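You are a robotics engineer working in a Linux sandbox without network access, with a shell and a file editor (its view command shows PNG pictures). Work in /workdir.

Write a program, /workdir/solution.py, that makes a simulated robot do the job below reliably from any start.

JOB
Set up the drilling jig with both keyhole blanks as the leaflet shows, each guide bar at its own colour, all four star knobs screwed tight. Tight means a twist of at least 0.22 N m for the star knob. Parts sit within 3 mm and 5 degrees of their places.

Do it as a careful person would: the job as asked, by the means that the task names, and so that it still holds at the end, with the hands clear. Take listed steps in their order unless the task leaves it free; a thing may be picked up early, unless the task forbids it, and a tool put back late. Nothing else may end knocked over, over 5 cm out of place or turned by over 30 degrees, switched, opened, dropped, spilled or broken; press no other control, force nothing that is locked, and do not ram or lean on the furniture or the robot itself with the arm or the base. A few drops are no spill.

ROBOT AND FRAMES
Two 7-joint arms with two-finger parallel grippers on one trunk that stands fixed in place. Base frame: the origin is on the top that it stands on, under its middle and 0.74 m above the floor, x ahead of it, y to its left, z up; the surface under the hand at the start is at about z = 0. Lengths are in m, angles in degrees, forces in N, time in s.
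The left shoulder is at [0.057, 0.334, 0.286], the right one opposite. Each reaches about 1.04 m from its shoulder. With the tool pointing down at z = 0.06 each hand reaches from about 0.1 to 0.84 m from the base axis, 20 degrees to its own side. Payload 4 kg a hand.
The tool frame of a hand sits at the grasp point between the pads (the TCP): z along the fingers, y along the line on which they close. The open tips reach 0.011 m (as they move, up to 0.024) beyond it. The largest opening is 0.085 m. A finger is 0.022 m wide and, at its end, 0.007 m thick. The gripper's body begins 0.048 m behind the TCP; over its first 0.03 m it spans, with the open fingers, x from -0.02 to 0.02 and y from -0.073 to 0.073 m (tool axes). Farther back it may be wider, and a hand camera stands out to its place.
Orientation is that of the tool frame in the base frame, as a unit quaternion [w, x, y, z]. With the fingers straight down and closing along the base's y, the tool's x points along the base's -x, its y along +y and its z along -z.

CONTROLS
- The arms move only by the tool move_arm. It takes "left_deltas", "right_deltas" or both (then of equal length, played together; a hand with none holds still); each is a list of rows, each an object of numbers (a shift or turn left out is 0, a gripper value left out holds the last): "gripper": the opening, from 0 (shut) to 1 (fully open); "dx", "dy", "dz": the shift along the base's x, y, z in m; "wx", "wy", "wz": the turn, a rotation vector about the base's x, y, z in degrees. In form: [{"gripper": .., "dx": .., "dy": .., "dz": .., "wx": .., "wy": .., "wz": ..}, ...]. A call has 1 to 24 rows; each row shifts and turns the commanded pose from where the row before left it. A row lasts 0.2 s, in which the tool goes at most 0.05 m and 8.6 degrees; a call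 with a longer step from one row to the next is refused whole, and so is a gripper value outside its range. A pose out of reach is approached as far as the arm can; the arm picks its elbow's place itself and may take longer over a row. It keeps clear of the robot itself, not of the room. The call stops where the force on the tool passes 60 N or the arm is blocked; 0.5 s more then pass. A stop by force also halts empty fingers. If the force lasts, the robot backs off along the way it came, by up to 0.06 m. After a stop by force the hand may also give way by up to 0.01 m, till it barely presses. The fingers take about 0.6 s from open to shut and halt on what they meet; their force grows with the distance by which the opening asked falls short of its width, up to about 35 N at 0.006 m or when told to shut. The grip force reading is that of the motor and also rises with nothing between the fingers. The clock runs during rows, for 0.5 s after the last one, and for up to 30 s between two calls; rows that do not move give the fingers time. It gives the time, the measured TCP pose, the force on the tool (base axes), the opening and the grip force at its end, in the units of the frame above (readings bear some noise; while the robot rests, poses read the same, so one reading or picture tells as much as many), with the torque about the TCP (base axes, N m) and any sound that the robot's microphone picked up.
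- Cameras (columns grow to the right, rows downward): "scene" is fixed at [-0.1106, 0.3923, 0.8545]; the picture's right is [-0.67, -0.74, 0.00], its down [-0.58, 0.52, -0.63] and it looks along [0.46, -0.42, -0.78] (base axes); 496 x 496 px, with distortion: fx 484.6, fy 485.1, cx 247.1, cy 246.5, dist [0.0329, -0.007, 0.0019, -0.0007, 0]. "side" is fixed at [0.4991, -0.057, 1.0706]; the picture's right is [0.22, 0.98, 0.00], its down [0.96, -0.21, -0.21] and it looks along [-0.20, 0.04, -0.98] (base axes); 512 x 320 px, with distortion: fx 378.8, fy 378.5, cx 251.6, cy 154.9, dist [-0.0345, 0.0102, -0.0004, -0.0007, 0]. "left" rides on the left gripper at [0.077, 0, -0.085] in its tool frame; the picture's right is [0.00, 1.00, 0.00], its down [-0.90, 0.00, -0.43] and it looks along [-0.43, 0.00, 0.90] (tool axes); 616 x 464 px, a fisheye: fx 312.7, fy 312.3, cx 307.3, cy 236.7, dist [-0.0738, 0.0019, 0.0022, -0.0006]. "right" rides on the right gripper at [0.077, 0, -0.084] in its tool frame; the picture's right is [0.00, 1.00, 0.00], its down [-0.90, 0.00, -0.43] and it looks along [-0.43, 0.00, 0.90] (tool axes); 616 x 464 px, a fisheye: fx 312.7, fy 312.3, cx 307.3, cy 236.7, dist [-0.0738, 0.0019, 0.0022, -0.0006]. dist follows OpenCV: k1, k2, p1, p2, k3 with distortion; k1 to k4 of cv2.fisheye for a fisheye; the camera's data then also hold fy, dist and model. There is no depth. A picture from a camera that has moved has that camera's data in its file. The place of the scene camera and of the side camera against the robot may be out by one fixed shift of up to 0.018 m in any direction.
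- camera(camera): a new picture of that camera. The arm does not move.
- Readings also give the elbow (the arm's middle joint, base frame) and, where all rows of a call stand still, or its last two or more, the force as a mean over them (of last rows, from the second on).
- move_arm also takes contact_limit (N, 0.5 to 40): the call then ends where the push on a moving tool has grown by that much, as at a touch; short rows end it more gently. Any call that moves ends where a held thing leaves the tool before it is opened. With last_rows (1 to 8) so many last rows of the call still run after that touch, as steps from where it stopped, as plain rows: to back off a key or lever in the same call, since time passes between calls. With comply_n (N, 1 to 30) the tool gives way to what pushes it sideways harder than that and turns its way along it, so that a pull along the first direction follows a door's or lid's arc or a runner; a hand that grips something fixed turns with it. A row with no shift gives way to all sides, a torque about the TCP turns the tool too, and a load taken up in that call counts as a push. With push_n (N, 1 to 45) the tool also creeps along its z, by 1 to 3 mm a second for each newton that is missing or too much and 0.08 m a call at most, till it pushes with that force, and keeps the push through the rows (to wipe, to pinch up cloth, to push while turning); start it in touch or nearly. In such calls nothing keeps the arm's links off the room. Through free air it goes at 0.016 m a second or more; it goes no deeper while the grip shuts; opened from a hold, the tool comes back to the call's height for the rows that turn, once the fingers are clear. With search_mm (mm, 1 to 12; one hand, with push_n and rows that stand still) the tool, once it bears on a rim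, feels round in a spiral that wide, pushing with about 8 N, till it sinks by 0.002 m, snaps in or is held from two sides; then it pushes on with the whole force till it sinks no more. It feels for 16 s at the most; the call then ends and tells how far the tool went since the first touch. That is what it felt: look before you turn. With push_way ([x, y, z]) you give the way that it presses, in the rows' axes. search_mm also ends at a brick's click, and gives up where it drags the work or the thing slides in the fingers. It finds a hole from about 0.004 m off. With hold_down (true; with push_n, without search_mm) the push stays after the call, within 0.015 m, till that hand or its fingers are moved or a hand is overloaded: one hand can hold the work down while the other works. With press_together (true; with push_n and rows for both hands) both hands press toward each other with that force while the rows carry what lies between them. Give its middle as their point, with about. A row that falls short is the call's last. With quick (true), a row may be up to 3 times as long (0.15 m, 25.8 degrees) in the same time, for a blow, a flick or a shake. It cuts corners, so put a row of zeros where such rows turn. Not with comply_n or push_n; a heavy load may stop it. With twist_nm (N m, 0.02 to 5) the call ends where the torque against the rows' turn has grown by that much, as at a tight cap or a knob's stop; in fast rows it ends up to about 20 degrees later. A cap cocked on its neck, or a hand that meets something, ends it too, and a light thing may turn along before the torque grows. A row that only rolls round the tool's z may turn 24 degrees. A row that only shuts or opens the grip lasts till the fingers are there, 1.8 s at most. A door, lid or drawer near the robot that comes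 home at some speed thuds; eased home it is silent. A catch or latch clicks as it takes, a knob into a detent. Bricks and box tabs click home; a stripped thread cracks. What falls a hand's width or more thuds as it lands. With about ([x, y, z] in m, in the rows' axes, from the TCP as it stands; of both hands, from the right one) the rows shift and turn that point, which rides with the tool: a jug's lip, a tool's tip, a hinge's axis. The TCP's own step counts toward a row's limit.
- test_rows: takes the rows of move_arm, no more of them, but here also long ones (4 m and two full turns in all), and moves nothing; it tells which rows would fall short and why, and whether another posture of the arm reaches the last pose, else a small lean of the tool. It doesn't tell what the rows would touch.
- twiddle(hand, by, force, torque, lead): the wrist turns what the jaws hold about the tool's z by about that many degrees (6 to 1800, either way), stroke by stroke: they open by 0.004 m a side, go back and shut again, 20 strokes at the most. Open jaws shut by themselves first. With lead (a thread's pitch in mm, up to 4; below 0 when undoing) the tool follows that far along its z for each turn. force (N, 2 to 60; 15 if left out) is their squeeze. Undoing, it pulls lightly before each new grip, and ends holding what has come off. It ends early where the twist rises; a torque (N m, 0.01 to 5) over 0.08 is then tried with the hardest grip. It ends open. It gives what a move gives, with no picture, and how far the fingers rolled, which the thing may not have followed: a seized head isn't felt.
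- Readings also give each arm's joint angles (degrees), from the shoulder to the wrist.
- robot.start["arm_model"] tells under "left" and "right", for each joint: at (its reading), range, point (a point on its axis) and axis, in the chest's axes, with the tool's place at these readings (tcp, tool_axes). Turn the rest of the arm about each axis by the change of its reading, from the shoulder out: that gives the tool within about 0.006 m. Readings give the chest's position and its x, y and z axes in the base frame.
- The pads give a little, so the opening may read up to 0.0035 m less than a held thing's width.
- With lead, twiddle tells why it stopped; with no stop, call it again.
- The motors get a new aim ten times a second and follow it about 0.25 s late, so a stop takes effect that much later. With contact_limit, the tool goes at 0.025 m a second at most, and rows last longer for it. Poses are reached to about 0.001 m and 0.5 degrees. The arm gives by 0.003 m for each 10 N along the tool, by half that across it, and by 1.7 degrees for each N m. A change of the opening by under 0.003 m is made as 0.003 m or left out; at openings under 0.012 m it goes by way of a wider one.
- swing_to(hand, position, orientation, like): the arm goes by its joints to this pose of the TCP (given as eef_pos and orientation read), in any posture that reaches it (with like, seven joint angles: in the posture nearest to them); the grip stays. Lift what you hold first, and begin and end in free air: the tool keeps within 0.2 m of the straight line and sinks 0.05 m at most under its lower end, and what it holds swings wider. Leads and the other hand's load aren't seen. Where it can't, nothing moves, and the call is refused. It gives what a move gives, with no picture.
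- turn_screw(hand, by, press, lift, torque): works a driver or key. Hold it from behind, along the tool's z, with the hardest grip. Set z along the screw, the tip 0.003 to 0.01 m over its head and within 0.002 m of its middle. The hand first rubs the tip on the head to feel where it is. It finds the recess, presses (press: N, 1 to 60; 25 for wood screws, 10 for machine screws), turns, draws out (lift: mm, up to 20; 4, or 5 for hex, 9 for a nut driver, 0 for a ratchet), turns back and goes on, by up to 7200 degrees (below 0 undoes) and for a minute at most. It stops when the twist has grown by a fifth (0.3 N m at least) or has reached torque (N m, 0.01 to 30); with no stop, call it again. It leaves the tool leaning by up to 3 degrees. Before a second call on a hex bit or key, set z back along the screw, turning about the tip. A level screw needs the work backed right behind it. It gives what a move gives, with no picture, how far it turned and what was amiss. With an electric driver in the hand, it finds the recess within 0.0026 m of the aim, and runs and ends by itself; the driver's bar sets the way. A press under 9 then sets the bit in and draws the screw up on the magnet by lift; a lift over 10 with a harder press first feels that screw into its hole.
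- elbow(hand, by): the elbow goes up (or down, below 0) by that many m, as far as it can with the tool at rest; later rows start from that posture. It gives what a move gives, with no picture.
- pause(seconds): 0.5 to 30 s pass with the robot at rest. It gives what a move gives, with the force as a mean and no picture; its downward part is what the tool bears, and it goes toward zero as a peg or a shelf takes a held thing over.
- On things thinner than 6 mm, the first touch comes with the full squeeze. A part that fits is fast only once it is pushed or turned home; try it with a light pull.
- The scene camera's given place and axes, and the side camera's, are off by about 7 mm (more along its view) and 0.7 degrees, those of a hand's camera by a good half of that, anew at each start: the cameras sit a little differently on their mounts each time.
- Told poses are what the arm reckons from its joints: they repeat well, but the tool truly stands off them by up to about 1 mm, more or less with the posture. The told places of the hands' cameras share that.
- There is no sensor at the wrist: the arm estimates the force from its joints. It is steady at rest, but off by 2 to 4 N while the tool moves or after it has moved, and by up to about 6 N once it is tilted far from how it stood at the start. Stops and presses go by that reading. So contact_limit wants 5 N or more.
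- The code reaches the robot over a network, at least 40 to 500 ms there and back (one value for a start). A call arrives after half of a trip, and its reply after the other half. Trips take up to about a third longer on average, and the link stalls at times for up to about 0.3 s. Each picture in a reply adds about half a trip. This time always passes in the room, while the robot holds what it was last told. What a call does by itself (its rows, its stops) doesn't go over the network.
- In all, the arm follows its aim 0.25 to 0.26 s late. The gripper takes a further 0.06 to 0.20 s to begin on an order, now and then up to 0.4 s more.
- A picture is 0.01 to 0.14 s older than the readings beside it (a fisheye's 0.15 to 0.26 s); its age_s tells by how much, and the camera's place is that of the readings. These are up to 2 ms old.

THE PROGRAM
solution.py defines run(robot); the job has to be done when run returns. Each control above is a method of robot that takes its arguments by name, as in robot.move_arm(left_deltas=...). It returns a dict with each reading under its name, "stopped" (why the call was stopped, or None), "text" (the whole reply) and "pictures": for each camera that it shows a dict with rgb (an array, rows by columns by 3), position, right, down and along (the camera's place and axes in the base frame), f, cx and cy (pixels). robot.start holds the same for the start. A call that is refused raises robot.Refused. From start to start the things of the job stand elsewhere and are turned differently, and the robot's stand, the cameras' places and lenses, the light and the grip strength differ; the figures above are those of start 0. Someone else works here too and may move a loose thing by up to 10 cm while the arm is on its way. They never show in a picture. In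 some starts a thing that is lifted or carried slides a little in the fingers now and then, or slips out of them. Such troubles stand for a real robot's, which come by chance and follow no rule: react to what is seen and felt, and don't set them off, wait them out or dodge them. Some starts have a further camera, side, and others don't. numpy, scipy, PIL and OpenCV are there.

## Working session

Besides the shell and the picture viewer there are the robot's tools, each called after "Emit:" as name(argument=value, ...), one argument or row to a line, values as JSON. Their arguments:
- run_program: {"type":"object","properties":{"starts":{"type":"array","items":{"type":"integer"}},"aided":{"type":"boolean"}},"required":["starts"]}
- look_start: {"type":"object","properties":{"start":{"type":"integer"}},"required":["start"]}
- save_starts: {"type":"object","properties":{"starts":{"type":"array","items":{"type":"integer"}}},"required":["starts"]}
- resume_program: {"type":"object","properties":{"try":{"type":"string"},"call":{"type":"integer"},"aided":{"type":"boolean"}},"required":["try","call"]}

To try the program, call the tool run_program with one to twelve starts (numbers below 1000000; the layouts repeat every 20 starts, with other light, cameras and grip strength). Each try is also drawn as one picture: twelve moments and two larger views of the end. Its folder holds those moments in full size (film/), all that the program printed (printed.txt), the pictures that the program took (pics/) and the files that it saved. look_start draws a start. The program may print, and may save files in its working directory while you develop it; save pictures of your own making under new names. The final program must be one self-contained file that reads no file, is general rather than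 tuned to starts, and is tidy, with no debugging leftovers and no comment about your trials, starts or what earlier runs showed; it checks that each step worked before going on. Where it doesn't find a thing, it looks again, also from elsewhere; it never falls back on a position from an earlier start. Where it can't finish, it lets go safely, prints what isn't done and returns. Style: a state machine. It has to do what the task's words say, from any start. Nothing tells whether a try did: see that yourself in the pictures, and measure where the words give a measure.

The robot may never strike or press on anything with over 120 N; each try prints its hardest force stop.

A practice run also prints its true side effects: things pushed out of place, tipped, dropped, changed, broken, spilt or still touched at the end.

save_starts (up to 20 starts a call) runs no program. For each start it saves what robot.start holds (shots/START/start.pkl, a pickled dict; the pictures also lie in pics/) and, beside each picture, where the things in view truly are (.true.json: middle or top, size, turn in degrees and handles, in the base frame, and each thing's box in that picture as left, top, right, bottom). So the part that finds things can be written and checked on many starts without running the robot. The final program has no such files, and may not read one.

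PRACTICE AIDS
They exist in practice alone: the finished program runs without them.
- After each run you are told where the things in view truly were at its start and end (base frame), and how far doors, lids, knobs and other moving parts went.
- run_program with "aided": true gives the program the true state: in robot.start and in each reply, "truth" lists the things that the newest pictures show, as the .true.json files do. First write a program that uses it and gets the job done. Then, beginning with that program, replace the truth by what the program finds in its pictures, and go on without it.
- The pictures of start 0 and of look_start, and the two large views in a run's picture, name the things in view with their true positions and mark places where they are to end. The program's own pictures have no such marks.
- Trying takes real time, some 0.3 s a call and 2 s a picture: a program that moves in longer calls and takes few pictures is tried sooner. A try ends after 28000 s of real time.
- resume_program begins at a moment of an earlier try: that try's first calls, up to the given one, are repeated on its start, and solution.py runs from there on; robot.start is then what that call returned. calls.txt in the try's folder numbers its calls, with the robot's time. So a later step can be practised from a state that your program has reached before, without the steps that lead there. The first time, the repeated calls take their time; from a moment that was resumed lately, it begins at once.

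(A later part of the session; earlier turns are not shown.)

```bash
cd /workdir && cat src/3* src/4*
```

```text
# ---------------------------------------------------------------- pictures

Fit = namedtuple("Fit", "pose score count")


def ramp(value, low, high):
    return np.clip((value - low) / (high - low), 0, 1)


def doubled(v):
    """Plane vectors with their angles doubled and their lengths squared, so that opposite ones agree."""
    return np.stack([v[..., 0] ** 2 - v[..., 1] ** 2, 2 * v[..., 0] * v[..., 1]], axis=-1)


def grain(layers):
    """Across which direction (doubled) an edge runs at each point of the layers, whichever side is the lighter."""
    slopes = [np.dstack([ndimage.gaussian_filter(layer, 0.6, order=order) for order in ((0, 1), (1, 0))]) for layer in layers]
    power = sum((slope ** 2).sum(axis=2) for slope in slopes)
    usual = (power + ndimage.gaussian_filter(power, 1.5)) / 2 + 0.015 ** 2
    return (sum(map(doubled, slopes)) / usual[..., None]).astype(np.float32)


class Picture:
    """One picture, with its camera's pose corrected by the mount found in calibration."""

    def __init__(self, data, mount=np.eye(4), grey=np.zeros(3), hand=()):
        axes = Rotation.from_matrix(np.array([data["right"], data["down"], data["along"]]).T)
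        self.told = pose(data["position"], axes.as_matrix())
        self.T = self.told @ mount
        self.focal = np.array([data["f"], data.get("fy", data["f"])])
        self.centre = np.array([data["cx"], data["cy"]])
        self.dist = list(data.get("dist", [])) + [0.0] * 5
        self.fisheye = data.get("model") == "fisheye"
        self.image = cv2.GaussianBlur(np.asarray(data["rgb"], np.float32), (0, 0), 0.7)
        self.grey = grey            # the log colour of neutral grey in this camera
        self.hand = list(hand)      # the boxes of the hand that stand in the picture
        self._classes = None

    @property
    def eye(self):
        return self.T[:3, 3]

    def project(self, points):
        x, y, z = np.moveaxis((points - self.eye) @ self.T[:3, :3], -1, 0)
        k = self.dist
        if self.fisheye:
            r = np.hypot(x, y) + 1e-12
            a = np.arctan2(r, z)
            scale = a * np.polyval([k[3], k[2], k[1], k[0], 1], a * a) / r
            u, v = x * scale, y * scale
        else:
            x, y = np.clip([x / np.maximum(z, 1e-3), y / np.maximum(z, 1e-3)], -1.5, 1.5)
            r2 = x * x + y * y
            scale = np.polyval([k[4], k[1], k[0], 1], r2)
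            u = x * scale + 2 * k[2] * x * y + k[3] * (r2 + 2 * x * x)
            v = y * scale + 2 * k[3] * x * y + k[2] * (r2 + 2 * y * y)
        return np.stack([u, v], axis=-1) * self.focal + self.centre

    def shows(self, points, blockers=()):
        """Which points lie in the picture and are covered neither by the hand nor by `blockers`."""
        pixel = self.project(points)
        size = np.array(self.image.shape[1::-1])
        seen = ((pixel > 3) & (pixel < size - 4)).all(axis=-1)
        if self.fisheye:
            seen &= np.linalg.norm((pixel - self.centre) / self.focal, axis=-1) < 0.94
        for box in self.hand + list(blockers):
            seen &= ~box.hides(self.eye, points)
        return seen

    def sample(self, image, pixels):
        pixels = pixels.astype(np.float32)
        return cv2.remap(image, pixels[..., 0], pixels[..., 1], cv2.INTER_LINEAR, borderMode=cv2.BORDER_REPLICATE)

    def colour_at(self, points):
        """The median log colour at those of the points that are in view."""
        pixels = self.project(points[self.shows(points)])
        return np.median(np.log(self.sample(self.image, pixels[None])[0] + 6), axis=0)

    def share(self, colour, points):
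        return self.sample(self.classes()[colour], self.project(points)[None]).mean()

    def regrade(self, grey):
        self.grey, self._classes = grey, None

    def classes(self):
        """How much each pixel belongs to each colour class; also the grain of the picture."""
        if self._classes is None:
            log = np.log(self.image + 6) - self.grey
            red, blue = log[..., 0] - log[..., 1], log[..., 2] - log[..., 1]
            warm, light = red - blue, log.mean(axis=2)
            mat = (warm < -0.07) & (warm > -0.35) & (self.image[..., 2] > 30)
            light = light - np.median(light[mat] if mat.any() else light)
            hue = cv2.GaussianBlur(warm, (0, 0), 1.0)
            gold = ramp(-blue, 0.5, 0.8) * ramp(-red, -0.8, -0.6)
            glare = cv2.dilate(gold, np.ones((7, 7))) * ramp(light, 0.2, 0.45) * ramp(-blue, 0.1, 0.25)
            ridge = cv2.morphologyEx(log[..., 2], cv2.MORPH_TOPHAT, cv2.getStructuringElement(cv2.MORPH_ELLIPSE, (19, 19)))
            self._classes = {
                "red": ramp(red, 0.5, 0.75),
                "blue": ramp(-warm, 0.42, 0.62),
                "wood": ramp(warm, 0.1, 0.24) * ramp(-red, -0.6, -0.45) * ramp(blue, -0.7, -0.5),
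                "gold": np.maximum(gold, glare),
                "paper": ramp(light, 0.2, 0.45) * ramp(warm, -0.1, -0.02),
                "dark": ramp(hue, -0.09, 0.0) * ramp(-hue, -0.26, -0.16) * ramp(-light, -0.2, 0.1),
                "mat": ramp(-hue, 0.03, 0.08) * ramp(hue, -0.42, -0.32),
                "steel": ramp(ridge, 0.1, 0.25) * (1 - gold),
                "grain": grain([light, warm]),
            }
        return self._classes

    def contour(self, rims):
        """Pixels round the silhouette of some cylinders, and outward normals as long as their share of it."""
        pixels = self.project(rims)
        corner = pixels.min(axis=(0, 1)) - 1
        fine = np.round((pixels - corner) * 4).astype(np.int32)
        mask = np.zeros(fine.max(axis=(0, 1))[::-1] + 4, np.uint8)
        for rim in fine:
            cv2.fillConvexPoly(mask, cv2.convexHull(rim), 1)
        line = cv2.findContours(mask, cv2.RETR_EXTERNAL, cv2.CHAIN_APPROX_NONE)[0][0][:, 0]
        normals = (np.roll(line, 4, axis=0) - np.roll(line, -4, axis=0))[::5, ::-1] * [1, -1]
        return line[::5] / 4 + corner, normals / np.linalg.norm(normals, axis=1).sum()

    def likeness(self, kind, T, shifts=np.zeros((1, 3))):
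        """How well edges and colours bear out a small part's silhouette, about 0 to 1, at T moved by each shift."""
        line, normals = self.contour(apply(T, RIMS[kind]))
        middle, out, classes = middle_of(kind, T), unit(normals), self.classes()
        pixels = (line + (self.project(middle + shifts) - self.project(middle))[:, None]).astype(np.float32)
        edge = (self.sample(classes["grain"], pixels) * doubled(out)).sum(axis=2)
        step = self.sample(classes[kind.colour], pixels - 2 * out) - self.sample(classes[kind.colour], pixels + 2 * out)
        return (0.77 * edge + 0.23 * step) @ np.linalg.norm(normals, axis=1)

    def find_edges(self, edges, T, reach, blockers=()):
        """For the model's edge points in view: those points, the pixel of the nearby edge, its normal, and whether there is one."""
        points, normals = apply(T, edges.points), edges.normals @ T[:3, :3].T
        facing = (normals * unit(self.eye - points)).sum(axis=1) > 0.03
        use = self.shows(points, blockers) & ~(edges.walled & facing)
        points, normals = points[use], normals[use]
        if not use.any():
            return points, points[:, :2], points[:, :2], use[use]
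        pixel = self.project(points)
        along = self.project(points + MM * np.cross(T[:3, 2], normals)) - pixel
        across = unit(along[:, ::-1] * [1, -1])
        across *= np.sign(((self.project(points + MM * normals) - pixel) * across).sum(axis=1))[:, None]
        steps = np.arange(-reach - 1.5, reach + 1.51, 0.5)
        profile = self.sample(self.image, pixel[:, None] + steps[:, None] * across[:, None])
        profile = (profile * edges.tones[use][:, None]).sum(axis=2)
        drop, steps = profile[:, :-4] - profile[:, 4:], steps[2:-2]
        best = (drop * (1 - 0.4 * (steps / steps[-1]) ** 2))[:, 1:-1].argmax(axis=1) + 1
        before, peak, after = (drop[np.arange(len(best)), best + i] for i in (-1, 0, 1))
        offset = steps[best] + 0.25 * (before - after) / np.minimum(before - 2 * peak + after, -1e-6)
        found = (peak > 4) & (np.abs(offset - steps[best]) < 0.6)
        return edges.points[use], pixel + np.where(found, offset, 0)[:, None] * across, across, found

    def misfit(self, marks, T):
        points, pixel, across, found = marks
        return ((self.project(apply(T, points)) - pixel) * across).sum(axis=1)[found]

    def fit(self, edges, start, spread, reaches=(7, 4, 2, 2), blockers=(), frame=None):
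        """Move a model from `start` on to the edges in the picture.

        `spread` says how freely it may shift and turn in its own axes, or in those of `frame`.
        """
        frame = start if frame is None else frame
        spread, step, inside = np.asarray(spread, float), np.zeros(6), inverse(frame) @ start

        def moved(by):
            return nudged(frame, by) @ inside

        for reach in reaches:
            marks = self.find_edges(edges, moved(step), reach, blockers)
            if marks[3].sum() < 6:
                return Fit(start, 0.0, len(marks[3]))
            slope = np.stack([self.misfit(marks, moved(step + 1e-5 * axis)) for axis in np.eye(6)], axis=1)
            error = self.misfit(marks, moved(step))
            slope = (slope - error[:, None]) / 1e-5
            change = np.zeros(6)
            for _ in range(6):
                weight = 2.0 / (1 + ((error + slope @ change) / max(0.4, reach / 4)) ** 2)
                change = np.linalg.solve((slope.T * weight) @ slope + np.diag(spread ** -2),
                                         -(slope.T * weight) @ error - step / spread ** 2)
            step += change
        good = np.abs(self.misfit(marks, moved(step))) < 1.0
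        return Fit(moved(step), good.sum() / len(marks[3]), len(marks[3]))


class Grid:
    """A level, square lattice of points; index (i, j) runs along the base's x and y."""

    def __init__(self, centre, half, pitch):
        self.pitch, count = pitch, int(half / pitch)
        self.corner = np.asarray(centre[:2]) - count * pitch
        line = np.arange(2 * count + 1) * pitch
        self.xy = self.corner + np.stack(np.meshgrid(line, line, indexing="ij"), axis=-1)

    def points(self, z):
        return np.dstack([self.xy, np.full(self.xy.shape[:2], z)])

    def heights(self, boxes):
        """How high the upright boxes reach over each point."""
        tops = [(box.T[2, 3] + box.half[2]) * (box.distance(self.points(box.T[2, 3]).reshape(-1, 3)) < 0) for box in boxes]
        return np.max(tops, axis=0).reshape(self.xy.shape[:2])

    def lay(self, picture, z, *colours, blockers=()):
        """The picture's colour classes as they fall on the plane at height z, then where it shows that plane."""
        points = self.points(z)
        pixels = picture.project(points)
        return [picture.sample(picture.classes()[colour], pixels) for colour in colours] + [picture.shows(points, blockers)]

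    def stencil(self, outlines, yaw, half):
        """A kernel that is 1 inside the turned outlines."""
        count = int(half * MM / self.pitch) + 1
        kernel = np.zeros((2 * count + 1,) * 2, np.uint8)
        for outline in outlines:
            corners = outline @ turn(z=yaw)[:2, :2].T * MM / self.pitch + count
            cv2.fillPoly(kernel, [np.round(corners[:, ::-1] * 16).astype(np.int32)], 1, shift=4)
        return kernel.astype(np.float32)

    def match(self, layers, yaws):
        """Slide and turn a pattern over the lattice; gives the best score and turn at each point.

        Each layer is a map of +1, -1 or 0 (unseen), the outlines where it should be +1, and those where it should be -1.
        """
        half = max(np.linalg.norm(outline, axis=1).max() for _, on, off in layers for outline in on + off)
        scores = []
        for yaw in yaws:
            score = 0
            for signs, on, off in layers:
                inside = self.stencil(on, yaw, half)
                outside = self.stencil(off, yaw, half) * (1 - inside)
                kernel = inside / inside.sum() - outside / outside.sum()
                score = score + cv2.filter2D(signs, -1, kernel, borderType=cv2.BORDER_CONSTANT)
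            scores.append(score / (2 * len(layers)))
        return np.max(scores, axis=0), yaws[np.argmax(scores, axis=0)]

    def peaks(self, score, yaw, least, spacing):
        """Scores and poses of the local maxima, best first."""
        tops = np.argwhere((score > least) & (score == ndimage.maximum_filter(score, 5)))
        kept = []
        for i, j in sorted(tops, key=lambda top: -score[tuple(top)]):
            T = planar(*self.xy[i, j], yaw[i, j])
            if all(apart(T, other) > spacing for _, other in kept):
                kept.append((float(score[i, j]), T))
        return kept


def signed(share, seen):
    return ((2 * share - 1) * seen).astype(np.float32)


# ---------------------------------------------------------------- finding things

def spot_plate(picture, grid):
    """Scores and rough poses of the plate, from its red and blue patches."""
    *shares, seen = grid.lay(picture, PLATE_TOP * MM, *ROW)
    layers = [(signed(share, seen), [patch for c, patch in PATCHES if c == colour], [rectangle(45, 130, x)])
              for share, (colour, x) in zip(shares, ROW.items())]
    return grid.peaks(*grid.match(layers, np.arange(0, 360, 5) * DEG), 0.35, 0.1)[:1]


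def measure_plate(picture, near):
    """The plate's pose in a hand camera's picture, with no trust in the camera's mount."""
    for _, rough in spot_plate(picture, Grid(near[:2, 3], 0.22, 2 * MM)):
        fit = picture.fit(PLATE.edges, rough, [10 * MM] * 3 + [0.015, 0.015, 0.1], (14, 8, 4, 2, 2), placed(STUD_SOLIDS, rough))
        if fit.score > 0.55 and fit.count > 100:
            return fit.pose
    return None


def solve_mount(views):
    """The camera's true place on its mount, and the plate's pose, from pictures of the plate around the wrist's axis."""
    marks = [picture.find_edges(PLATE.edges, T, 2, placed(STUD_SOLIDS, T)) for picture, T in views]
    first = views[0][1]
    start = planar(*first[:2, 3], heading(first))
    spread = np.array([3 * MM] * 3 + [0.005] * 3 + [1, 1, 0.5 * MM, 0.0015, 0.0015, 1])

    def errors(step, softness):
        result = []
        for (picture, _), mark in zip(views, marks):
            picture.T = nudged(picture.told, step[:6])
            result.append(picture.misfit(mark, nudged(start, step[6:])))
        result = np.concatenate(result)
        return np.r_[np.sign(result) * np.sqrt(np.log1p((result / softness) ** 2)) * softness, step / spread]

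    step = np.zeros(12)
    for softness in (10, 2, 0.5):
        step = optimize.least_squares(errors, step, x_scale=MM, args=(softness,)).x
    return nudged(np.eye(4), step[:6]), nudged(start, step[6:]), np.median(np.abs(errors(step, 10)[:-12]))


def mosaic(pictures, points, colour, blockers=()):
    """How much of a colour the pictures show at each point, the steepest views counting most; 0 where none shows it."""
    total = weights = 1e-9
    for picture in pictures:
        weight = picture.shows(points, blockers) * unit(picture.eye - points)[..., 2] ** 8
        total = total + weight * picture.sample(picture.classes()[colour], picture.project(points))
        weights = weights + weight
    return (total - 1e-9) / weights


def find_leaflets(pictures, plate, blockers):
    """Boxes for the sheets that lean along the wall, from the white margins on which they stand."""
    xs, ys = np.arange(170, 290, 2.0), np.arange(-1000, 1000, 3.0)
    points = apply(plate, np.stack(np.meshgrid(xs, ys, [0], indexing="ij"), axis=-1)[:, :, 0] * MM)
    paper, mat = (mosaic(pictures, points, colour, blockers) > 0.5 for colour in ("paper", "mat"))
    rows = ndimage.binary_opening(paper, np.ones((2, 4))).argmax(axis=0)
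    feet = np.flatnonzero((rows > 6) & mat[rows - 6, np.arange(len(ys))])
    boxes = []
    for foot in np.split(feet, np.flatnonzero(np.diff(ys[feet]) > 150) + 1):
        if len(foot) > 25:
            slope, x = stats.siegelslopes(xs[rows[foot]], ys[foot])
            ends = ys[foot[np.abs(xs[rows[foot]] - x - slope * ys[foot]) < 10][[0, -1]]]
            unseen = max(0.0, LEAFLET_WIDTH - np.ptp(ends))     # an end that points away from the plate may be out of sight
            ends += [-1, 1] * (4 + unseen * (ends * [-1, 1] > 0))
            boxes.append(leaflet(plate @ planar((x - 3) * MM, 0, -slope), ends))
    return boxes


def spot(kind, picture, grid, screens, least):
    """Scores and rough poses of the things of a kind; small ones are also sought on top of the screens."""
    level = RACK_TOP * MM * (kind is BLANK)
    outline, z, period = kind.outline, level + kind.height, kind.period
    if kind in RIMS:
        outline, z, period = SMALL_MARKS[kind]
        z = z + np.minimum(grid.heights(screens), HIGHEST_REST)
    share, seen = grid.lay(picture, z, kind.colour, blockers=screens)
    layers = [(signed(share, seen), [outline], [widened(outline, 7)])]
    hits = grid.peaks(*grid.match(layers, np.arange(0, period or DEG, 4 * DEG)), least,
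                      max(0.012, 0.9 * np.ptp(outline, axis=0).min() * MM))
    return [(score, shift(z=level) @ T) for score, T in hits]


def likeness(kind, pictures, T, shifts=np.zeros((1, 3))):
    return np.mean([picture.likeness(kind, T, shifts) for picture in pictures], axis=0)


def settle(kind, pictures, T):
    """Move a small part from T until it fits the pictures best; its height and tilt change only where several ask for it."""
    shifts = Grid((0, 0), 5 * MM, 0.6 * MM).points(0.0).reshape(-1, 3)
    T = shift(*shifts[likeness(kind, pictures, T, shifts).argmax()]) @ T
    middle, hinge = shift(*middle_of(kind, T)), np.cross(UP, T[:3, 2])

    def moved(step):
        x, y, spin, z, tip = step * MM / [1, 1, kind.height / 2, 1, kind.height / 2]
        return shift(x, y, z) @ middle @ turn(z=spin) @ turn(*tip * hinge) @ inverse(middle) @ T

    def gain(step):
        return likeness(kind, pictures, moved(step))[0] - np.minimum(0.025 * np.abs(step[3:]), 0.08).sum()

    axes, best = np.eye(5)[:5 if len(pictures) > 1 else 3], np.zeros(5)
    score = gain(best)
    for size in (1.5, 0.7, 0.3):
        for _ in range(6):
            before = score
            for move in np.vstack([axes, -axes]) * size:
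                if (better := gain(best + move)) > score:
                    best, score = best + move, better
            if score == before:
                break
    return Fit(moved(best), float(score), len(pictures))


def locate(kind, pictures, place, ground):
    """The pose near a place in which a small part fits the pictures best; it rests on the table, the ground boxes or wood."""
    grid, guesses = Grid(place, 0.014, 1.2 * MM), []
    floor, shifts = grid.heights(ground).ravel(), (grid.points(0.0) - np.r_[place[:2], 0]).reshape(-1, 3)
    for level, tilt in itertools.product(np.unique(np.r_[floor[floor < HIGHEST_REST], WOOD_TOPS]), TILTS[kind]):
        doubts = np.where(floor > level + 2 * MM, 1, 0.07 * (floor < level - 2 * MM) + 0.04 * (tilt == LEANING))
        period = 2 * np.pi if tilt % 180 else kind.period or DEG
        poses = [planar(*place[:2], yaw, level) @ resting(kind, tilt) for yaw in np.arange(0, period, 5 * MM / kind.height)]
        if doubts.min() < 1:
            scores = np.array([likeness(kind, pictures, T, shifts) - doubts for T in poses])
            i, j = np.unravel_index(scores.argmax(), scores.shape)
            guesses.append((scores[i, j], doubts[j], shift(*shifts[j]) @ poses[i]))
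            if len(pictures) == 1 and scores[i, j] > 0.8:       # one picture can tell no more than that
                break
    fits = [(settle(kind, pictures, T), doubt) for _, doubt, T in sorted(guesses, key=lambda guess: -guess[0])[:4]]
    return max((fit._replace(score=fit.score - doubt) for fit, doubt in fits), key=lambda fit: fit.score,
               default=Fit(pose(place), 0.0, 0))


def measure(kind, picture, T, within, blockers=()):
    """The exact pose of a large thing that rests at most about `within` from T."""
    reach = round(np.clip(within * picture.focal[0] / np.linalg.norm(T[:3, 3] - picture.eye), 4, 9))
    return picture.fit(kind.edges, T, [within, within, 0.6 * MM, 0.002, 0.002, 0.1], (reach, 4, 2, 2), blockers)


def find_pins(picture, block):
    """The pins that stand in the block: their tops are not wooden."""
    poses = [block @ shift(x * MM, y * MM, PIN_FOOT * MM) for x, y in PIN_SEATS]
    return [T for T in poses if shows_pin(picture, T)]


def shows_pin(picture, T):
    top = apply(T, np.c_[circle(1.5 * MM, corners=8), np.full(8, PIN.height)])
    return picture.shows(top).all() and picture.share("wood", top) < 0.5


def examine(kind, picture, place, screens, within=0.15):
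    """The exact poses of the things of a kind that a close picture shows round a place, the likeliest first."""
    small = kind in RIMS
    grid = Grid(place, within + 0.02, MM) if small else Grid(place, within + 0.07, 2 * MM)
    hits = [T for _, T in spot(kind, picture, grid, screens, LEAST_PATCH.get(kind, 0.55))[:8]]
    # A pin that stands on end shows no bright bar, and much else does: there the place and the best match come first.
    for T in [pose(place)] + hits if kind is PIN else sorted(hits, key=lambda T: apart(T, pose(place))):
        if small:
            fit = locate(kind, [picture], T[:3, 3], screens)
        else:
            fit = max((measure(kind, picture, T @ turn(z=yaw), 6 * MM, screens) for yaw in (0, np.pi)), key=lambda fit: fit.score)
        if kind is not KNOB or within > 0.1: note(f"   {kind.name} {show(fit.pose)} {fit.score:.2f} {fit.count}")  # DEV
        if fit.score > LEAST_FIT.get(kind, 0.6) and (small or fit.count > 0.25 * len(kind.edges.points)):
            yield fit.pose


class Clutter:
    """Low things on the table: for each sort, where on a grid they stand and how high they are."""

    def __init__(self, grid, sorts):
        self.grid = grid
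        self.sorts = [((ndimage.distance_transform_edt(~np.pad(taken, 1, constant_values=True)) - 0.5) * grid.pitch, top)
                      for taken, top in sorts]

    def distances(self, points):
        """The least distance from the points to each sort of thing."""
        index = ((points[:, :2] - self.grid.corner) / self.grid.pitch + 1).T
        return [np.hypot(np.maximum(ndimage.map_coordinates(gaps, index, order=1, mode="nearest"), 0),
                         np.maximum(points[:, 2] - top, 0)).min() for gaps, top in self.sorts]


# Colour class: two heights between which such things have upright sides, and their top.
CLUTTER_HEIGHTS = {"wood": (1, 10, 19), "red": (20, 29, 29), "blue": (20, 29, 29), "gold": (8, 15, 21)}


def clutter_round(picture, centre, known, level=0.0):
    """The coloured things round a place, other than those in the `known` boxes, and what the picture doesn't show.

    A `level` above the table is that of the wood on which something lies there.
    """
    grid, known = Grid(centre, 0.2, 1.25 * MM), [box.grown(MM) for box in known]
    sorts = [(~picture.shows(grid.points(0.01)), LOW_THINGS)]
    for colour, (low, high, top) in CLUTTER_HEIGHTS.items():
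        laid = [grid.lay(picture, z * MM, colour, blockers=known) for z in (low, high)]
        taken = np.all([(share > 0.5) & seen for share, seen in laid], axis=0)
        sorts.append((ndimage.binary_opening(taken, np.ones((3, 3))), level if colour == "wood" and level > 5 * MM else top * MM))
    return Clutter(grid, sorts)


def not_bare(picture, known):
    """All that a picture doesn't show to be bare mat."""
    grid = Grid(picture.eye, 0.3, 2.5 * MM)
    mat, seen = grid.lay(picture, 0.0, "mat", blockers=known)
    return Clutter(grid, [(ndimage.binary_opening(mat < 0.5, np.ones((2, 2))) | ~seen, LOW_THINGS)])
```

```bash
cd /workdir && cat src/5* src/6*
```

```text
# ---------------------------------------------------------------- one arm

class Setback(Exception):
    """A step did not work; the state machine looks again and retries."""


Posture = namedtuple("Posture", "joints slack links")
ROW_KEYS = ("dx", "dy", "dz", "wx", "wy", "wz")


def tool_pose(position, yaw, pitch=0.0):
    """A tool that points down; pitch leans its wrist toward the side of its camera."""
    return shift(*position) @ turn(z=yaw) @ turn(y=-pitch) @ POINTING_DOWN


def between(A, B, step):
    """Poses from A (left out) to B, one for each row."""
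    way, spin = B[:3, 3] - A[:3, 3], rotation_between(A, B)
    count = int(np.ceil(max(1, np.linalg.norm(way) / step, np.linalg.norm(spin) / (7 * DEG))))
    return [pose(A[:3, 3] + t * way, (turn(*(t * spin)) @ A)[:3, :3]) for t in np.arange(1, count + 1) / count]


def angle_about(axis, a, b):
    return np.arctan2(axis @ np.cross(a, b), a @ b)


class Arm:
    """Moves one hand, and keeps track of the pose that it was last told."""

    def __init__(self, robot, readings, name):
        self.robot, self.readings, self.name = robot, readings, name
        model = robot.start["arm_model"][name]
        chest = pose(robot.start["chest position"], np.array(robot.start["chest axes"]).T)
        points = apply(chest, model["point"] + [model["tcp"]])
        self.hinges = list(zip(points, np.array(model["axis"]) @ chest[:3, :3].T, np.array(model["at"]) * DEG))
        self.tool = chest @ pose(model["tcp"], Rotation.from_matrix(np.array(model["tool_axes"]).T).as_matrix())
        self.shoulder = np.r_[points[0, :2], points[1, 2]]
        self.upper, self.fore, self.last = np.linalg.norm(np.diff(points[1::2], axis=0), axis=1)
        self.sense = -np.sign(model["axis"][0][2])
        self.aim, self.doubt = self.T, 0.0
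        self.mount, self.grey = np.eye(4), np.zeros(3)
        self.plate = None       # the plate's pose as this arm reckons it
        self.calibrated = self.parked = False
        self.shut = False       # the fingers have been told to shut

    @property
    def T(self):
        w, *xyz = self.readings[self.name + "_orientation"]
        return pose(self.readings[self.name + "_eef_pos"], Rotation.from_quat(xyz + [w]).as_matrix())

    @property
    def opening(self):
        return self.readings[self.name + "_opening"]

    @property
    def joints(self):
        return np.array(self.readings[self.name + "_joint angles"]) * DEG

    @property
    def force(self):
        return np.array(self.readings[self.name + "_wrist_force"])

    def bearing(self, T):
        wrist = T[:3, 3] - self.last * T[:3, 2] - self.shoulder
        return np.arctan2(wrist[1], wrist[0])

    def posture(self, T):
        """The joint angles for a tool pose with the elbow up, the reach to spare, and the elbow and wrist."""
        wrist = T[:3, 3] - self.last * T[:3, 2]
        way = wrist - self.shoulder
        span = np.linalg.norm(way)
        slack = min(span - 0.262, self.upper + self.fore - 0.008 - span, np.hypot(*way[:2]) - 0.1)
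        lift = np.arccos(np.clip((span ** 2 + self.upper ** 2 - self.fore ** 2) / (2 * span * self.upper), -1, 1))
        hinge = unit(np.cross(UP, way))
        upper = (turn(*(-lift * hinge))[:3, :3]) @ way / span
        elbow = self.shoulder + self.upper * upper
        fore = unit(wrist - elbow)
        bend = unit(np.cross(fore, T[:3, 2]))
        bend *= np.sign(bend @ hinge + 1e-9)
        joints = np.array([-self.sense * self.bearing(T), angle_about(hinge, UP, upper), 0,
                           angle_about(hinge, upper, fore), self.sense * angle_about(fore, hinge, bend),
                           angle_about(bend, fore, T[:3, 2]), self.sense * angle_about(T[:3, 2], bend, -T[:3, 1])])
        return Posture(joints, min(slack, (112 * DEG - abs(joints[5])) * 0.3), (elbow, wrist))

    def forward(self, joints):
        """The tool's pose, and the elbow and wrist, at these joint angles."""
        T, points = np.eye(4), []
        for (point, axis, zero), angle in zip(self.hinges, joints):
            points.append(apply(T, point))
            T = T @ shift(*point) @ turn(*((angle - zero) * axis)) @ shift(*-point)
        return T @ self.tool, (points[3], points[5])

    def spine(self, links):
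        """Points along the middle of the upper arm and the forearm."""
        elbow, wrist = links
        return np.vstack([np.linspace(self.shoulder, elbow, 7)[2:], np.linspace(elbow, wrist, 7)[1:]])

    def call(self, control, **arguments):
        try:
            reply = getattr(self.robot, control)(**arguments)
        except self.robot.Refused as refusal:
            raise Setback(f"{control} was refused: {refusal}") from None
        self.readings.update({key: value for key, value in reply.items() if key != "pictures"})
        return reply

    def rows(self, poses):
        steps = zip([self.aim] + poses, poses)
        return [dict(zip(ROW_KEYS, map(float, np.r_[B[:3, 3] - A[:3, 3], rotation_between(A, B) / DEG])))
                for A, B in steps]

    def forget_aim(self):
        self.aim, self.doubt = self.T, 10.0

    def follow(self, poses, free=True, opening=None, **options):
        """Run through the poses, one row each; gives why the arm stopped, or None.

        After a free move the reading scatters about the aim, so it refines what is known of the aim.
        """
        while poses:
            part, poses = poses[:24], poses[24:]
            rows = self.rows(part)
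            if opening is not None:
                rows[0]["gripper"], self.shut = float(np.clip(opening / FULL_OPENING, 0, 1)), opening == 0
            stopped = self.call("move_arm", **{self.name + "_deltas": rows}, **options)["stopped"]
            if stopped or "push_n" in options or "comply_n" in options:
                self.forget_aim()
                return stopped
            self.aim = part[-1]
        if free:
            gain = (self.doubt + 0.05) / (self.doubt + 1.05)
            self.aim = pose(self.aim[:3, 3] + gain * (self.T - self.aim)[:3, 3],
                            (turn(*gain * rotation_between(self.aim, self.T)) @ self.aim)[:3, :3])
            self.doubt = gain
        return None

    def move(self, goal, step=0.025, **options):
        return self.follow(between(self.aim, goal, step), **options)

    def glide(self, goal, step=0.025, **options):
        """A straight move on which nothing should be met."""
        stopped = self.move(goal, step, **options)
        if stopped:
            raise Setback("stopped on the way: " + stopped)

    def grip(self, opening):
        self.follow([self.aim], free=False, opening=opening)

    def swing(self, goal, joints):
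        x, y, z, w = Rotation.from_matrix(goal[:3, :3]).as_quat()
        stopped = self.call("swing_to", hand=self.name, position=goal[:3, 3].tolist(), orientation=[w, x, y, z],
                            like=(joints / DEG).tolist())["stopped"]
        self.forget_aim()
        if stopped:
            raise Setback("stopped on the way: " + stopped)

    def press(self, force, **options):
        """Push straight down until the hand sinks no further."""
        self.follow([self.aim] * (2 if options else 10), push_n=force, push_way=[0, 0, -1], **options)

    def lower(self, z, limit):
        """Go straight down to height z; gives whether something was met before that."""
        return bool(self.move(shift(z=min(z - self.aim[2, 3], -MM)) @ self.aim, 4 * MM, contact_limit=limit))

    def rise(self, by, **options):
        """Go straight up; after a push the aim lies deeper than the hand, so a second move may be needed."""
        goal = shift(z=by) @ self.aim
        for _ in range(2):
            self.glide(goal, 0.01, **options)
            if abs((self.T - goal)[2, 3]) < 3 * MM:
                break

    def solids(self):
        elbow, wrist = self.forward(self.joints)[1]
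        return [rod(self.shoulder, elbow, 0.05), rod(elbow, wrist, 0.05)] + placed(HAND_BODY, self.T)


# ---------------------------------------------------------------- both arms among the obstacles

BODY_POINTS = np.vstack([box.skin(20 * MM) for box in HAND_BODY])
LOW_THINGS = 0.032      # loose parts and their holders are all lower than this
IMPOSSIBLE = 100.0      # a cost that rules a choice out


@lru_cache(maxsize=64)
def finger_points(opening, pitch):
    return np.vstack([box.skin(pitch) for box in finger_boxes(opening)])


def distances(points, boxes, most):
    """The least distance from the points to each box that may lie within `most` of them."""
    middle = (points.min(axis=0) + points.max(axis=0))[None] / 2
    radius = np.linalg.norm(points - middle, axis=1).max()
    return [box.distance(points).min() for box in boxes if box.distance(middle)[0] < radius + most]


def clearance(points, boxes, most=0.03):
    return min([most] + distances(points, boxes, most))


def penalty(room, wanted, needed):
    """A cost that rises as the room shrinks below what is wanted, and is impossible below what is needed."""
    return 4 * max(0.0, 1 - room / wanted) ** 2 + (IMPOSSIBLE + 1e4 * (needed - room) if room < needed else 0)


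Way = namedtuple("Way", "corners postures")     # from one end of a route: straight moves, then swings


class Router:
    """Finds a clear way for one hand: straight up, by swings of the joints, and straight down."""

    def __init__(self, cell, arm, goal, load, opening):
        self.cell, self.arm, self.ends = cell, arm, (arm.aim, goal)
        self.boxes = cell.obstacles() + cell.other(arm).solids()
        self.cloud = np.vstack([BODY_POINTS] + [box.skin(8 * MM) for box in load]
                               + [finger_points(round(width, 3), 12 * MM) for width in (arm.opening, opening)])
        self.end_rooms = [clearance(apply(T, self.cloud), self.boxes) for T in self.ends]
        self.slack = min(0.0, arm.posture(arm.aim).slack - 0.005)
        self.link_room = min(0.005, cell.link_room(arm, arm.forward(arm.joints)[1]) - 0.005)
        self.hang = -min(apply(pose(rotation=T[:3, :3]), self.cloud)[:, 2].min() for T in self.ends)
        self.height = self.hang + max(box.T[2, 3] + box.half[2] for box in cell.jig) + 0.022 + 0.03 * (cell.failed_flights % 4)

    def clear(self, T):
        """Whether the hand has room at T; near the ends it needs no more than it has there."""
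        needed = min([0.012] + [room - 2 * MM + 0.1 * np.linalg.norm((T - end)[:3, 3])
                                for end, room in zip(self.ends, self.end_rooms)])
        return clearance(apply(T, self.cloud), self.boxes) >= needed

    def can_glide(self, corners):
        poses = [T for A, B in zip(corners, corners[1:]) if not np.allclose(A, B) for T in between(A, B, 0.015)]
        return all(posture.slack >= self.slack and abs(posture.joints[6]) < 173 * DEG and self.clear(T)
                   for T, posture in zip(poses, map(self.arm.posture, poses)))

    @staticmethod
    def sweep(a, b):
        """About how far the hand goes between two postures."""
        return (np.abs(b - a) * [0.6, 0.6, 0.4, 0.5, 0.3, 0.3, 0.12]).max()

    def can_swing(self, a, b):
        return all(apply(T, self.cloud)[:, 2].min() >= LOW_THINGS + 0.025 and self.clear(T)
                   and self.cell.link_room(self.arm, links) >= self.link_room
                   for T, links in map(self.arm.forward, np.linspace(a, b, int(self.sweep(a, b) / 0.015) + 2)[1:-1]))

    def way_up(self, side, attempt):
        arm, T = self.arm, self.ends[side]
        aside = shift(*self.cell.random.normal(0, 0.04, 2)) @ T if attempt > 3 else T
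        top = shift(z=max(0.0, self.height + [0, 0.04, 0.1, 0.17][attempt % 4] - T[2, 3])) @ aside
        joints = arm.posture(top).joints
        if side == 0:
            joints = arm.joints + wrap(joints - arm.posture(T).joints)
        return Way([T, aside, top], [joints]) if self.can_glide([T, aside, top]) else None

    def way_to(self, joints, ways):
        near = sorted(ways, key=lambda way: self.sweep(way.postures[-1], joints))[:3]
        return next((Way(way.corners, way.postures + [joints]) for way in near if self.can_swing(way.postures[-1], joints)), None)

    def stopover(self):
        """A random clear posture somewhere between the ends."""
        arm, uniform = self.arm, self.cell.random.uniform
        low, high = np.sort([arm.bearing(T) for T in self.ends]) + np.array([-15, 15]) * DEG
        place = apply(planar(*arm.shoulder[:2], uniform(low, high)), [uniform(0.12, 0.55), 0, self.height + uniform(0, 0.3)])
        T = tool_pose(place, uniform(0, 2 * np.pi))
        joints, slack, _ = arm.posture(T)
        return joints if slack > 0 and max(abs(joints[0]), abs(joints[6])) < 168 * DEG and self.clear(T) else None

    def route(self, tries):
        """The straight moves out, the postures to swing through and the straight moves in; None if there is no way."""
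        start, goal = self.ends
        near = apart(start, goal) < 0.03 and np.linalg.norm(rotation_between(start, goal)) < 20 * DEG
        if near and min(start[2, 3], goal[2, 3]) - self.hang > LOW_THINGS + 0.01 and self.can_glide(self.ends):
            return [], [], [goal]
        trees = [], []
        for attempt in range(tries):
            stopover = self.stopover() if attempt > 3 and attempt % 5 else None
            for side in (0, 1):
                if stopover is not None:
                    way = self.way_to(stopover, trees[side])
                else:
                    way = self.way_up(side, attempt) if attempt < 4 or attempt % 5 == 0 else None
                if way:
                    trees[side].append(way)
                    if other := self.way_to(way.postures[-1], trees[1 - side]):
                        out, into = (other, way) if side else (way, other)
                        return out.corners, out.postures + into.postures[::-1], into.corners[::-1]
        return None


class Cell:
    """Chooses poses and paths for the hands; one works while the other is parked."""

    def __init__(self, robot):
        self.robot, self.readings = robot, dict(robot.start)
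        self.arms = [Arm(robot, self.readings, name) for name in ("left", "right")]
        self.arm = None
        self.plate = np.eye(4)
        self.leaflets = []
        self.jig = PLATE.solids + STUD_SOLIDS       # in the plate's frame; grows as parts go on
        self.pins = []                              # the pins that still stand in their block
        self.failed_grips = []                      # tool poses at which taking a part didn't work
        self.failed_flights = 0                     # in a row; each makes the next go higher
        self.random = np.random.default_rng(0)

    def other(self, arm):
        return self.arms[arm is self.arms[0]]

    def furniture(self):
        bases = [cylinder(52, (0, 350)).at(shift(*arm.shoulder[:2])) for arm in self.arms]
        return TRUNK + bases + self.leaflets

    def obstacles(self):
        unknown = [] if self.leaflets else [ANY_LEAFLET]
        return self.furniture() + placed(self.jig + [WALL] + FAR_ENDS + unknown, self.plate) + self.pins

    def link_room(self, arm, links):
        return clearance(arm.spine(links), TRUNK + [WALL.at(self.plate)] + self.leaflets, 0.1) - 0.05

    def reach_cost(self, arm, T):
        """How awkward the pose is for this arm: reach, wrist range, and its links near the trunk or the wall."""
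        joints, slack, links = arm.posture(T)
        return (penalty(slack, 0.04, 0.0) + penalty(np.pi - abs(joints[6]), 40 * DEG, 12 * DEG)
                + penalty(abs(joints[5]), 20 * DEG, 0.0) + penalty(self.link_room(arm, links), 0.03, 0.005))

    def body_cost(self, T, boxes, wanted=0.015):
        return penalty(clearance(apply(T, BODY_POINTS), boxes, wanted), wanted, 4 * MM)

    def air_cost(self, T):
        """How near to anything the open hand would be at T."""
        boxes, fingers = self.obstacles(), apply(T, finger_points(FULL_OPENING, 12 * MM))
        return self.body_cost(T, boxes, 0.03) + penalty(clearance(fingers, boxes), 0.03, 0.01)

    def change_cost(self, arm, T):
        """The bother of getting there: waking a parked arm, and turning the wrist."""
        return 1.5 * (arm is not self.arm) + 0.25 * abs(arm.posture(T).joints[6] - arm.joints[6])

    # ------------------------------------------------------------ paths

    def fly(self, arm, goal, load=(), opening=None, tries=150):
        """Take the hand, with the boxes it holds (tool frame), through free air to the goal."""
        route = Router(self, arm, goal, load, arm.opening if opening is None else opening).route(tries)
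        if route is None:
            raise Setback("no clear path")
        out, postures, into = route
        self.failed_flights += 1
        for T in out:
            if not np.allclose(T, arm.aim, atol=MM):
                arm.glide(T)
        hops = [joints for a, b in zip(postures, postures[1:]) if a is not b
                for joints in np.linspace(a, b, int(np.abs(b - a)[:2].max() / (55 * DEG)) + 2)[1:]]
        for joints in hops:
            arm.swing(into[0] if joints is hops[-1] else arm.forward(joints)[0], joints)
        for A, B in zip(into, into[1:-1]):
            if not np.allclose(A, B, atol=MM) and not np.allclose(B, goal, atol=MM):
                arm.glide(B)
        arm.glide(goal, opening=opening)
        if np.linalg.norm((arm.T - goal)[:3, 3]) > 5 * MM or np.linalg.norm(rotation_between(arm.T, goal)) > 3 * DEG:
            arm.forget_aim()
            raise Setback("the hand fell short")
        self.failed_flights = 0

    def travel(self, arm, goal, load=(), opening=None):
        self.park(self.other(arm))
        self.arm, arm.parked = arm, False
        self.fly(arm, goal, load, opening)

    def park(self, arm):
        """Swing an arm to its own side, as far round as it has plenty of room."""
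        if arm.parked:
            return
        outward, places = np.sign(arm.shoulder[1] - self.other(arm).shoulder[1]), []
        for radius, z in [(0.3, 0.3), (0.22, 0.43)]:
            for bearing in np.arange(-45, 91, 15):
                place = apply(planar(*arm.shoulder[:2], outward * bearing * DEG), [radius, 0, z])
                poses = [tool_pose(place, yaw) for yaw in np.arange(0, 360, 20) * DEG]
                costs = [self.reach_cost(arm, T) + self.change_cost(arm, T) + self.air_cost(T) for T in poses]
                if np.median(costs) > 8:
                    break
                places.append((-bearing, z, poses[np.argmin(costs)]))
        for *_, T in sorted(places, key=lambda place: place[:2])[:4]:
            try:
                self.fly(arm, T)
                arm.parked = True
                return
            except Setback as setback:
                print("parking elsewhere:", setback)
        raise Setback(f"the {arm.name} arm can't move aside")

    # ------------------------------------------------------------ looking

    def look(self):
        """A picture by the working hand, once it is at rest."""
        arm = self.arm
        arm.call("pause", seconds=0.5)
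        data = arm.call("camera", camera=arm.name)["pictures"][arm.name]
        in_the_way = placed(finger_boxes(arm.opening) + [PALM], arm.T) + self.other(arm).solids()[:2]
        return Picture(data, arm.mount, arm.grey, in_the_way)

    def view(self, point, height):
        """A picture from about `height` straight above the point, by whichever hand gets there best."""
        options = []
        for yaw, (extra, back, pitch, cost) in itertools.product(
                np.arange(0, 360, 15) * DEG + self.random.uniform(0, 15 * DEG),
                [(0, 0, -12, 0), (0.04, 0, -12, 1), (0.02, 0.025, 0, 1.5), (0.05, -0.02, -25, 3), (0.09, 0.02, -8, 3),
                 (0.04, 0.08, 12, 5), (0.06, 0.13, 25, 8)]):
            T = tool_pose((0, 0, 0), yaw, pitch * DEG)
            eye = apply(planar(*point[:2], yaw), [-back, 0, height + extra])
            T[:3, 3] = eye - T[:3, :3] @ CAMERA_AT
            options += [(cost + self.reach_cost(arm, T) + self.change_cost(arm, T), arm, T)
                        for arm in self.arms if arm.calibrated]
        chosen = []
        for arm in self.arms:
            costed = []
            for cost, _, T in sorted((option for option in options if option[1] is arm), key=lambda option: option[0]):
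                if cost < IMPOSSIBLE and sum(other[0] < cost for other in costed) < 2:
                    costed.append((cost + self.air_cost(T), arm, T))
            chosen += sorted(costed, key=lambda option: option[0])[:2]
        for cost, arm, T in sorted(chosen, key=lambda option: option[0]):
            if cost < IMPOSSIBLE:
                try:
                    self.travel(arm, T, opening=FULL_OPENING)
                    return self.look()
                except Setback as setback:
                    print("looking from elsewhere:", setback)
        raise Setback("no hand can look there")

    def calibrate(self, arm):
        """Turn the wrist alone above the plate to learn how the camera sits; gives the pictures."""
        toward = unit(np.r_[(arm.shoulder - self.plate[:3, 3])[:2], 0])
        places = [np.r_[self.plate[:2, 3], 0.19] + toward * d for d in (0, 0.03, -0.03, 0.06, -0.06, 0.09, 0.12, 0.15)]
        places = [place for place in places if arm.posture(tool_pose(place, 0)).slack > 0.03]
        if not places:
            raise Setback("the plate is out of reach")
        bearing = arm.bearing(tool_pose(places[0], 0))
        rolls = np.array([125, 0, -125]) * DEG * np.sign(arm.joints[6] + 1e-6)
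        goals = [tool_pose(places[0], bearing + np.pi - arm.sense * roll) for roll in rolls]
        self.travel(arm, goals[0], opening=FULL_OPENING)
        joints, views = arm.posture(goals[0]).joints, []
        for roll, goal in zip(rolls, goals):
            arm.swing(goal, np.r_[joints[:6], roll])
            picture = self.look()
            found = measure_plate(picture, self.plate)
            if found is not None:
                views.append((picture, found))
        if len(views) < 2:
            raise Setback("the plate isn't in the pictures")
        mount, plate, error = solve_mount(views)
        note(f"{arm.name} camera: {mm(mount[:3, 3])} plate {show(plate)} {error:.2f} {len(views)}")  # DEV
        if error > 0.6:
            raise Setback("the pictures of the plate disagree")
        middle = apply(plate, np.c_[circle(25 * MM), np.full(24, PLATE_TOP * MM)])
        arm.mount, arm.grey = mount, np.median([picture.colour_at(middle) for picture, _ in views
                                                if picture.shows(middle).any()], axis=0)
        self.plate = arm.plate = planar(*plate[:2, 3], heading(plate))
        arm.calibrated = True
        for picture, _ in views:
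            picture.regrade(arm.grey)
        return [picture for picture, _ in views]
```

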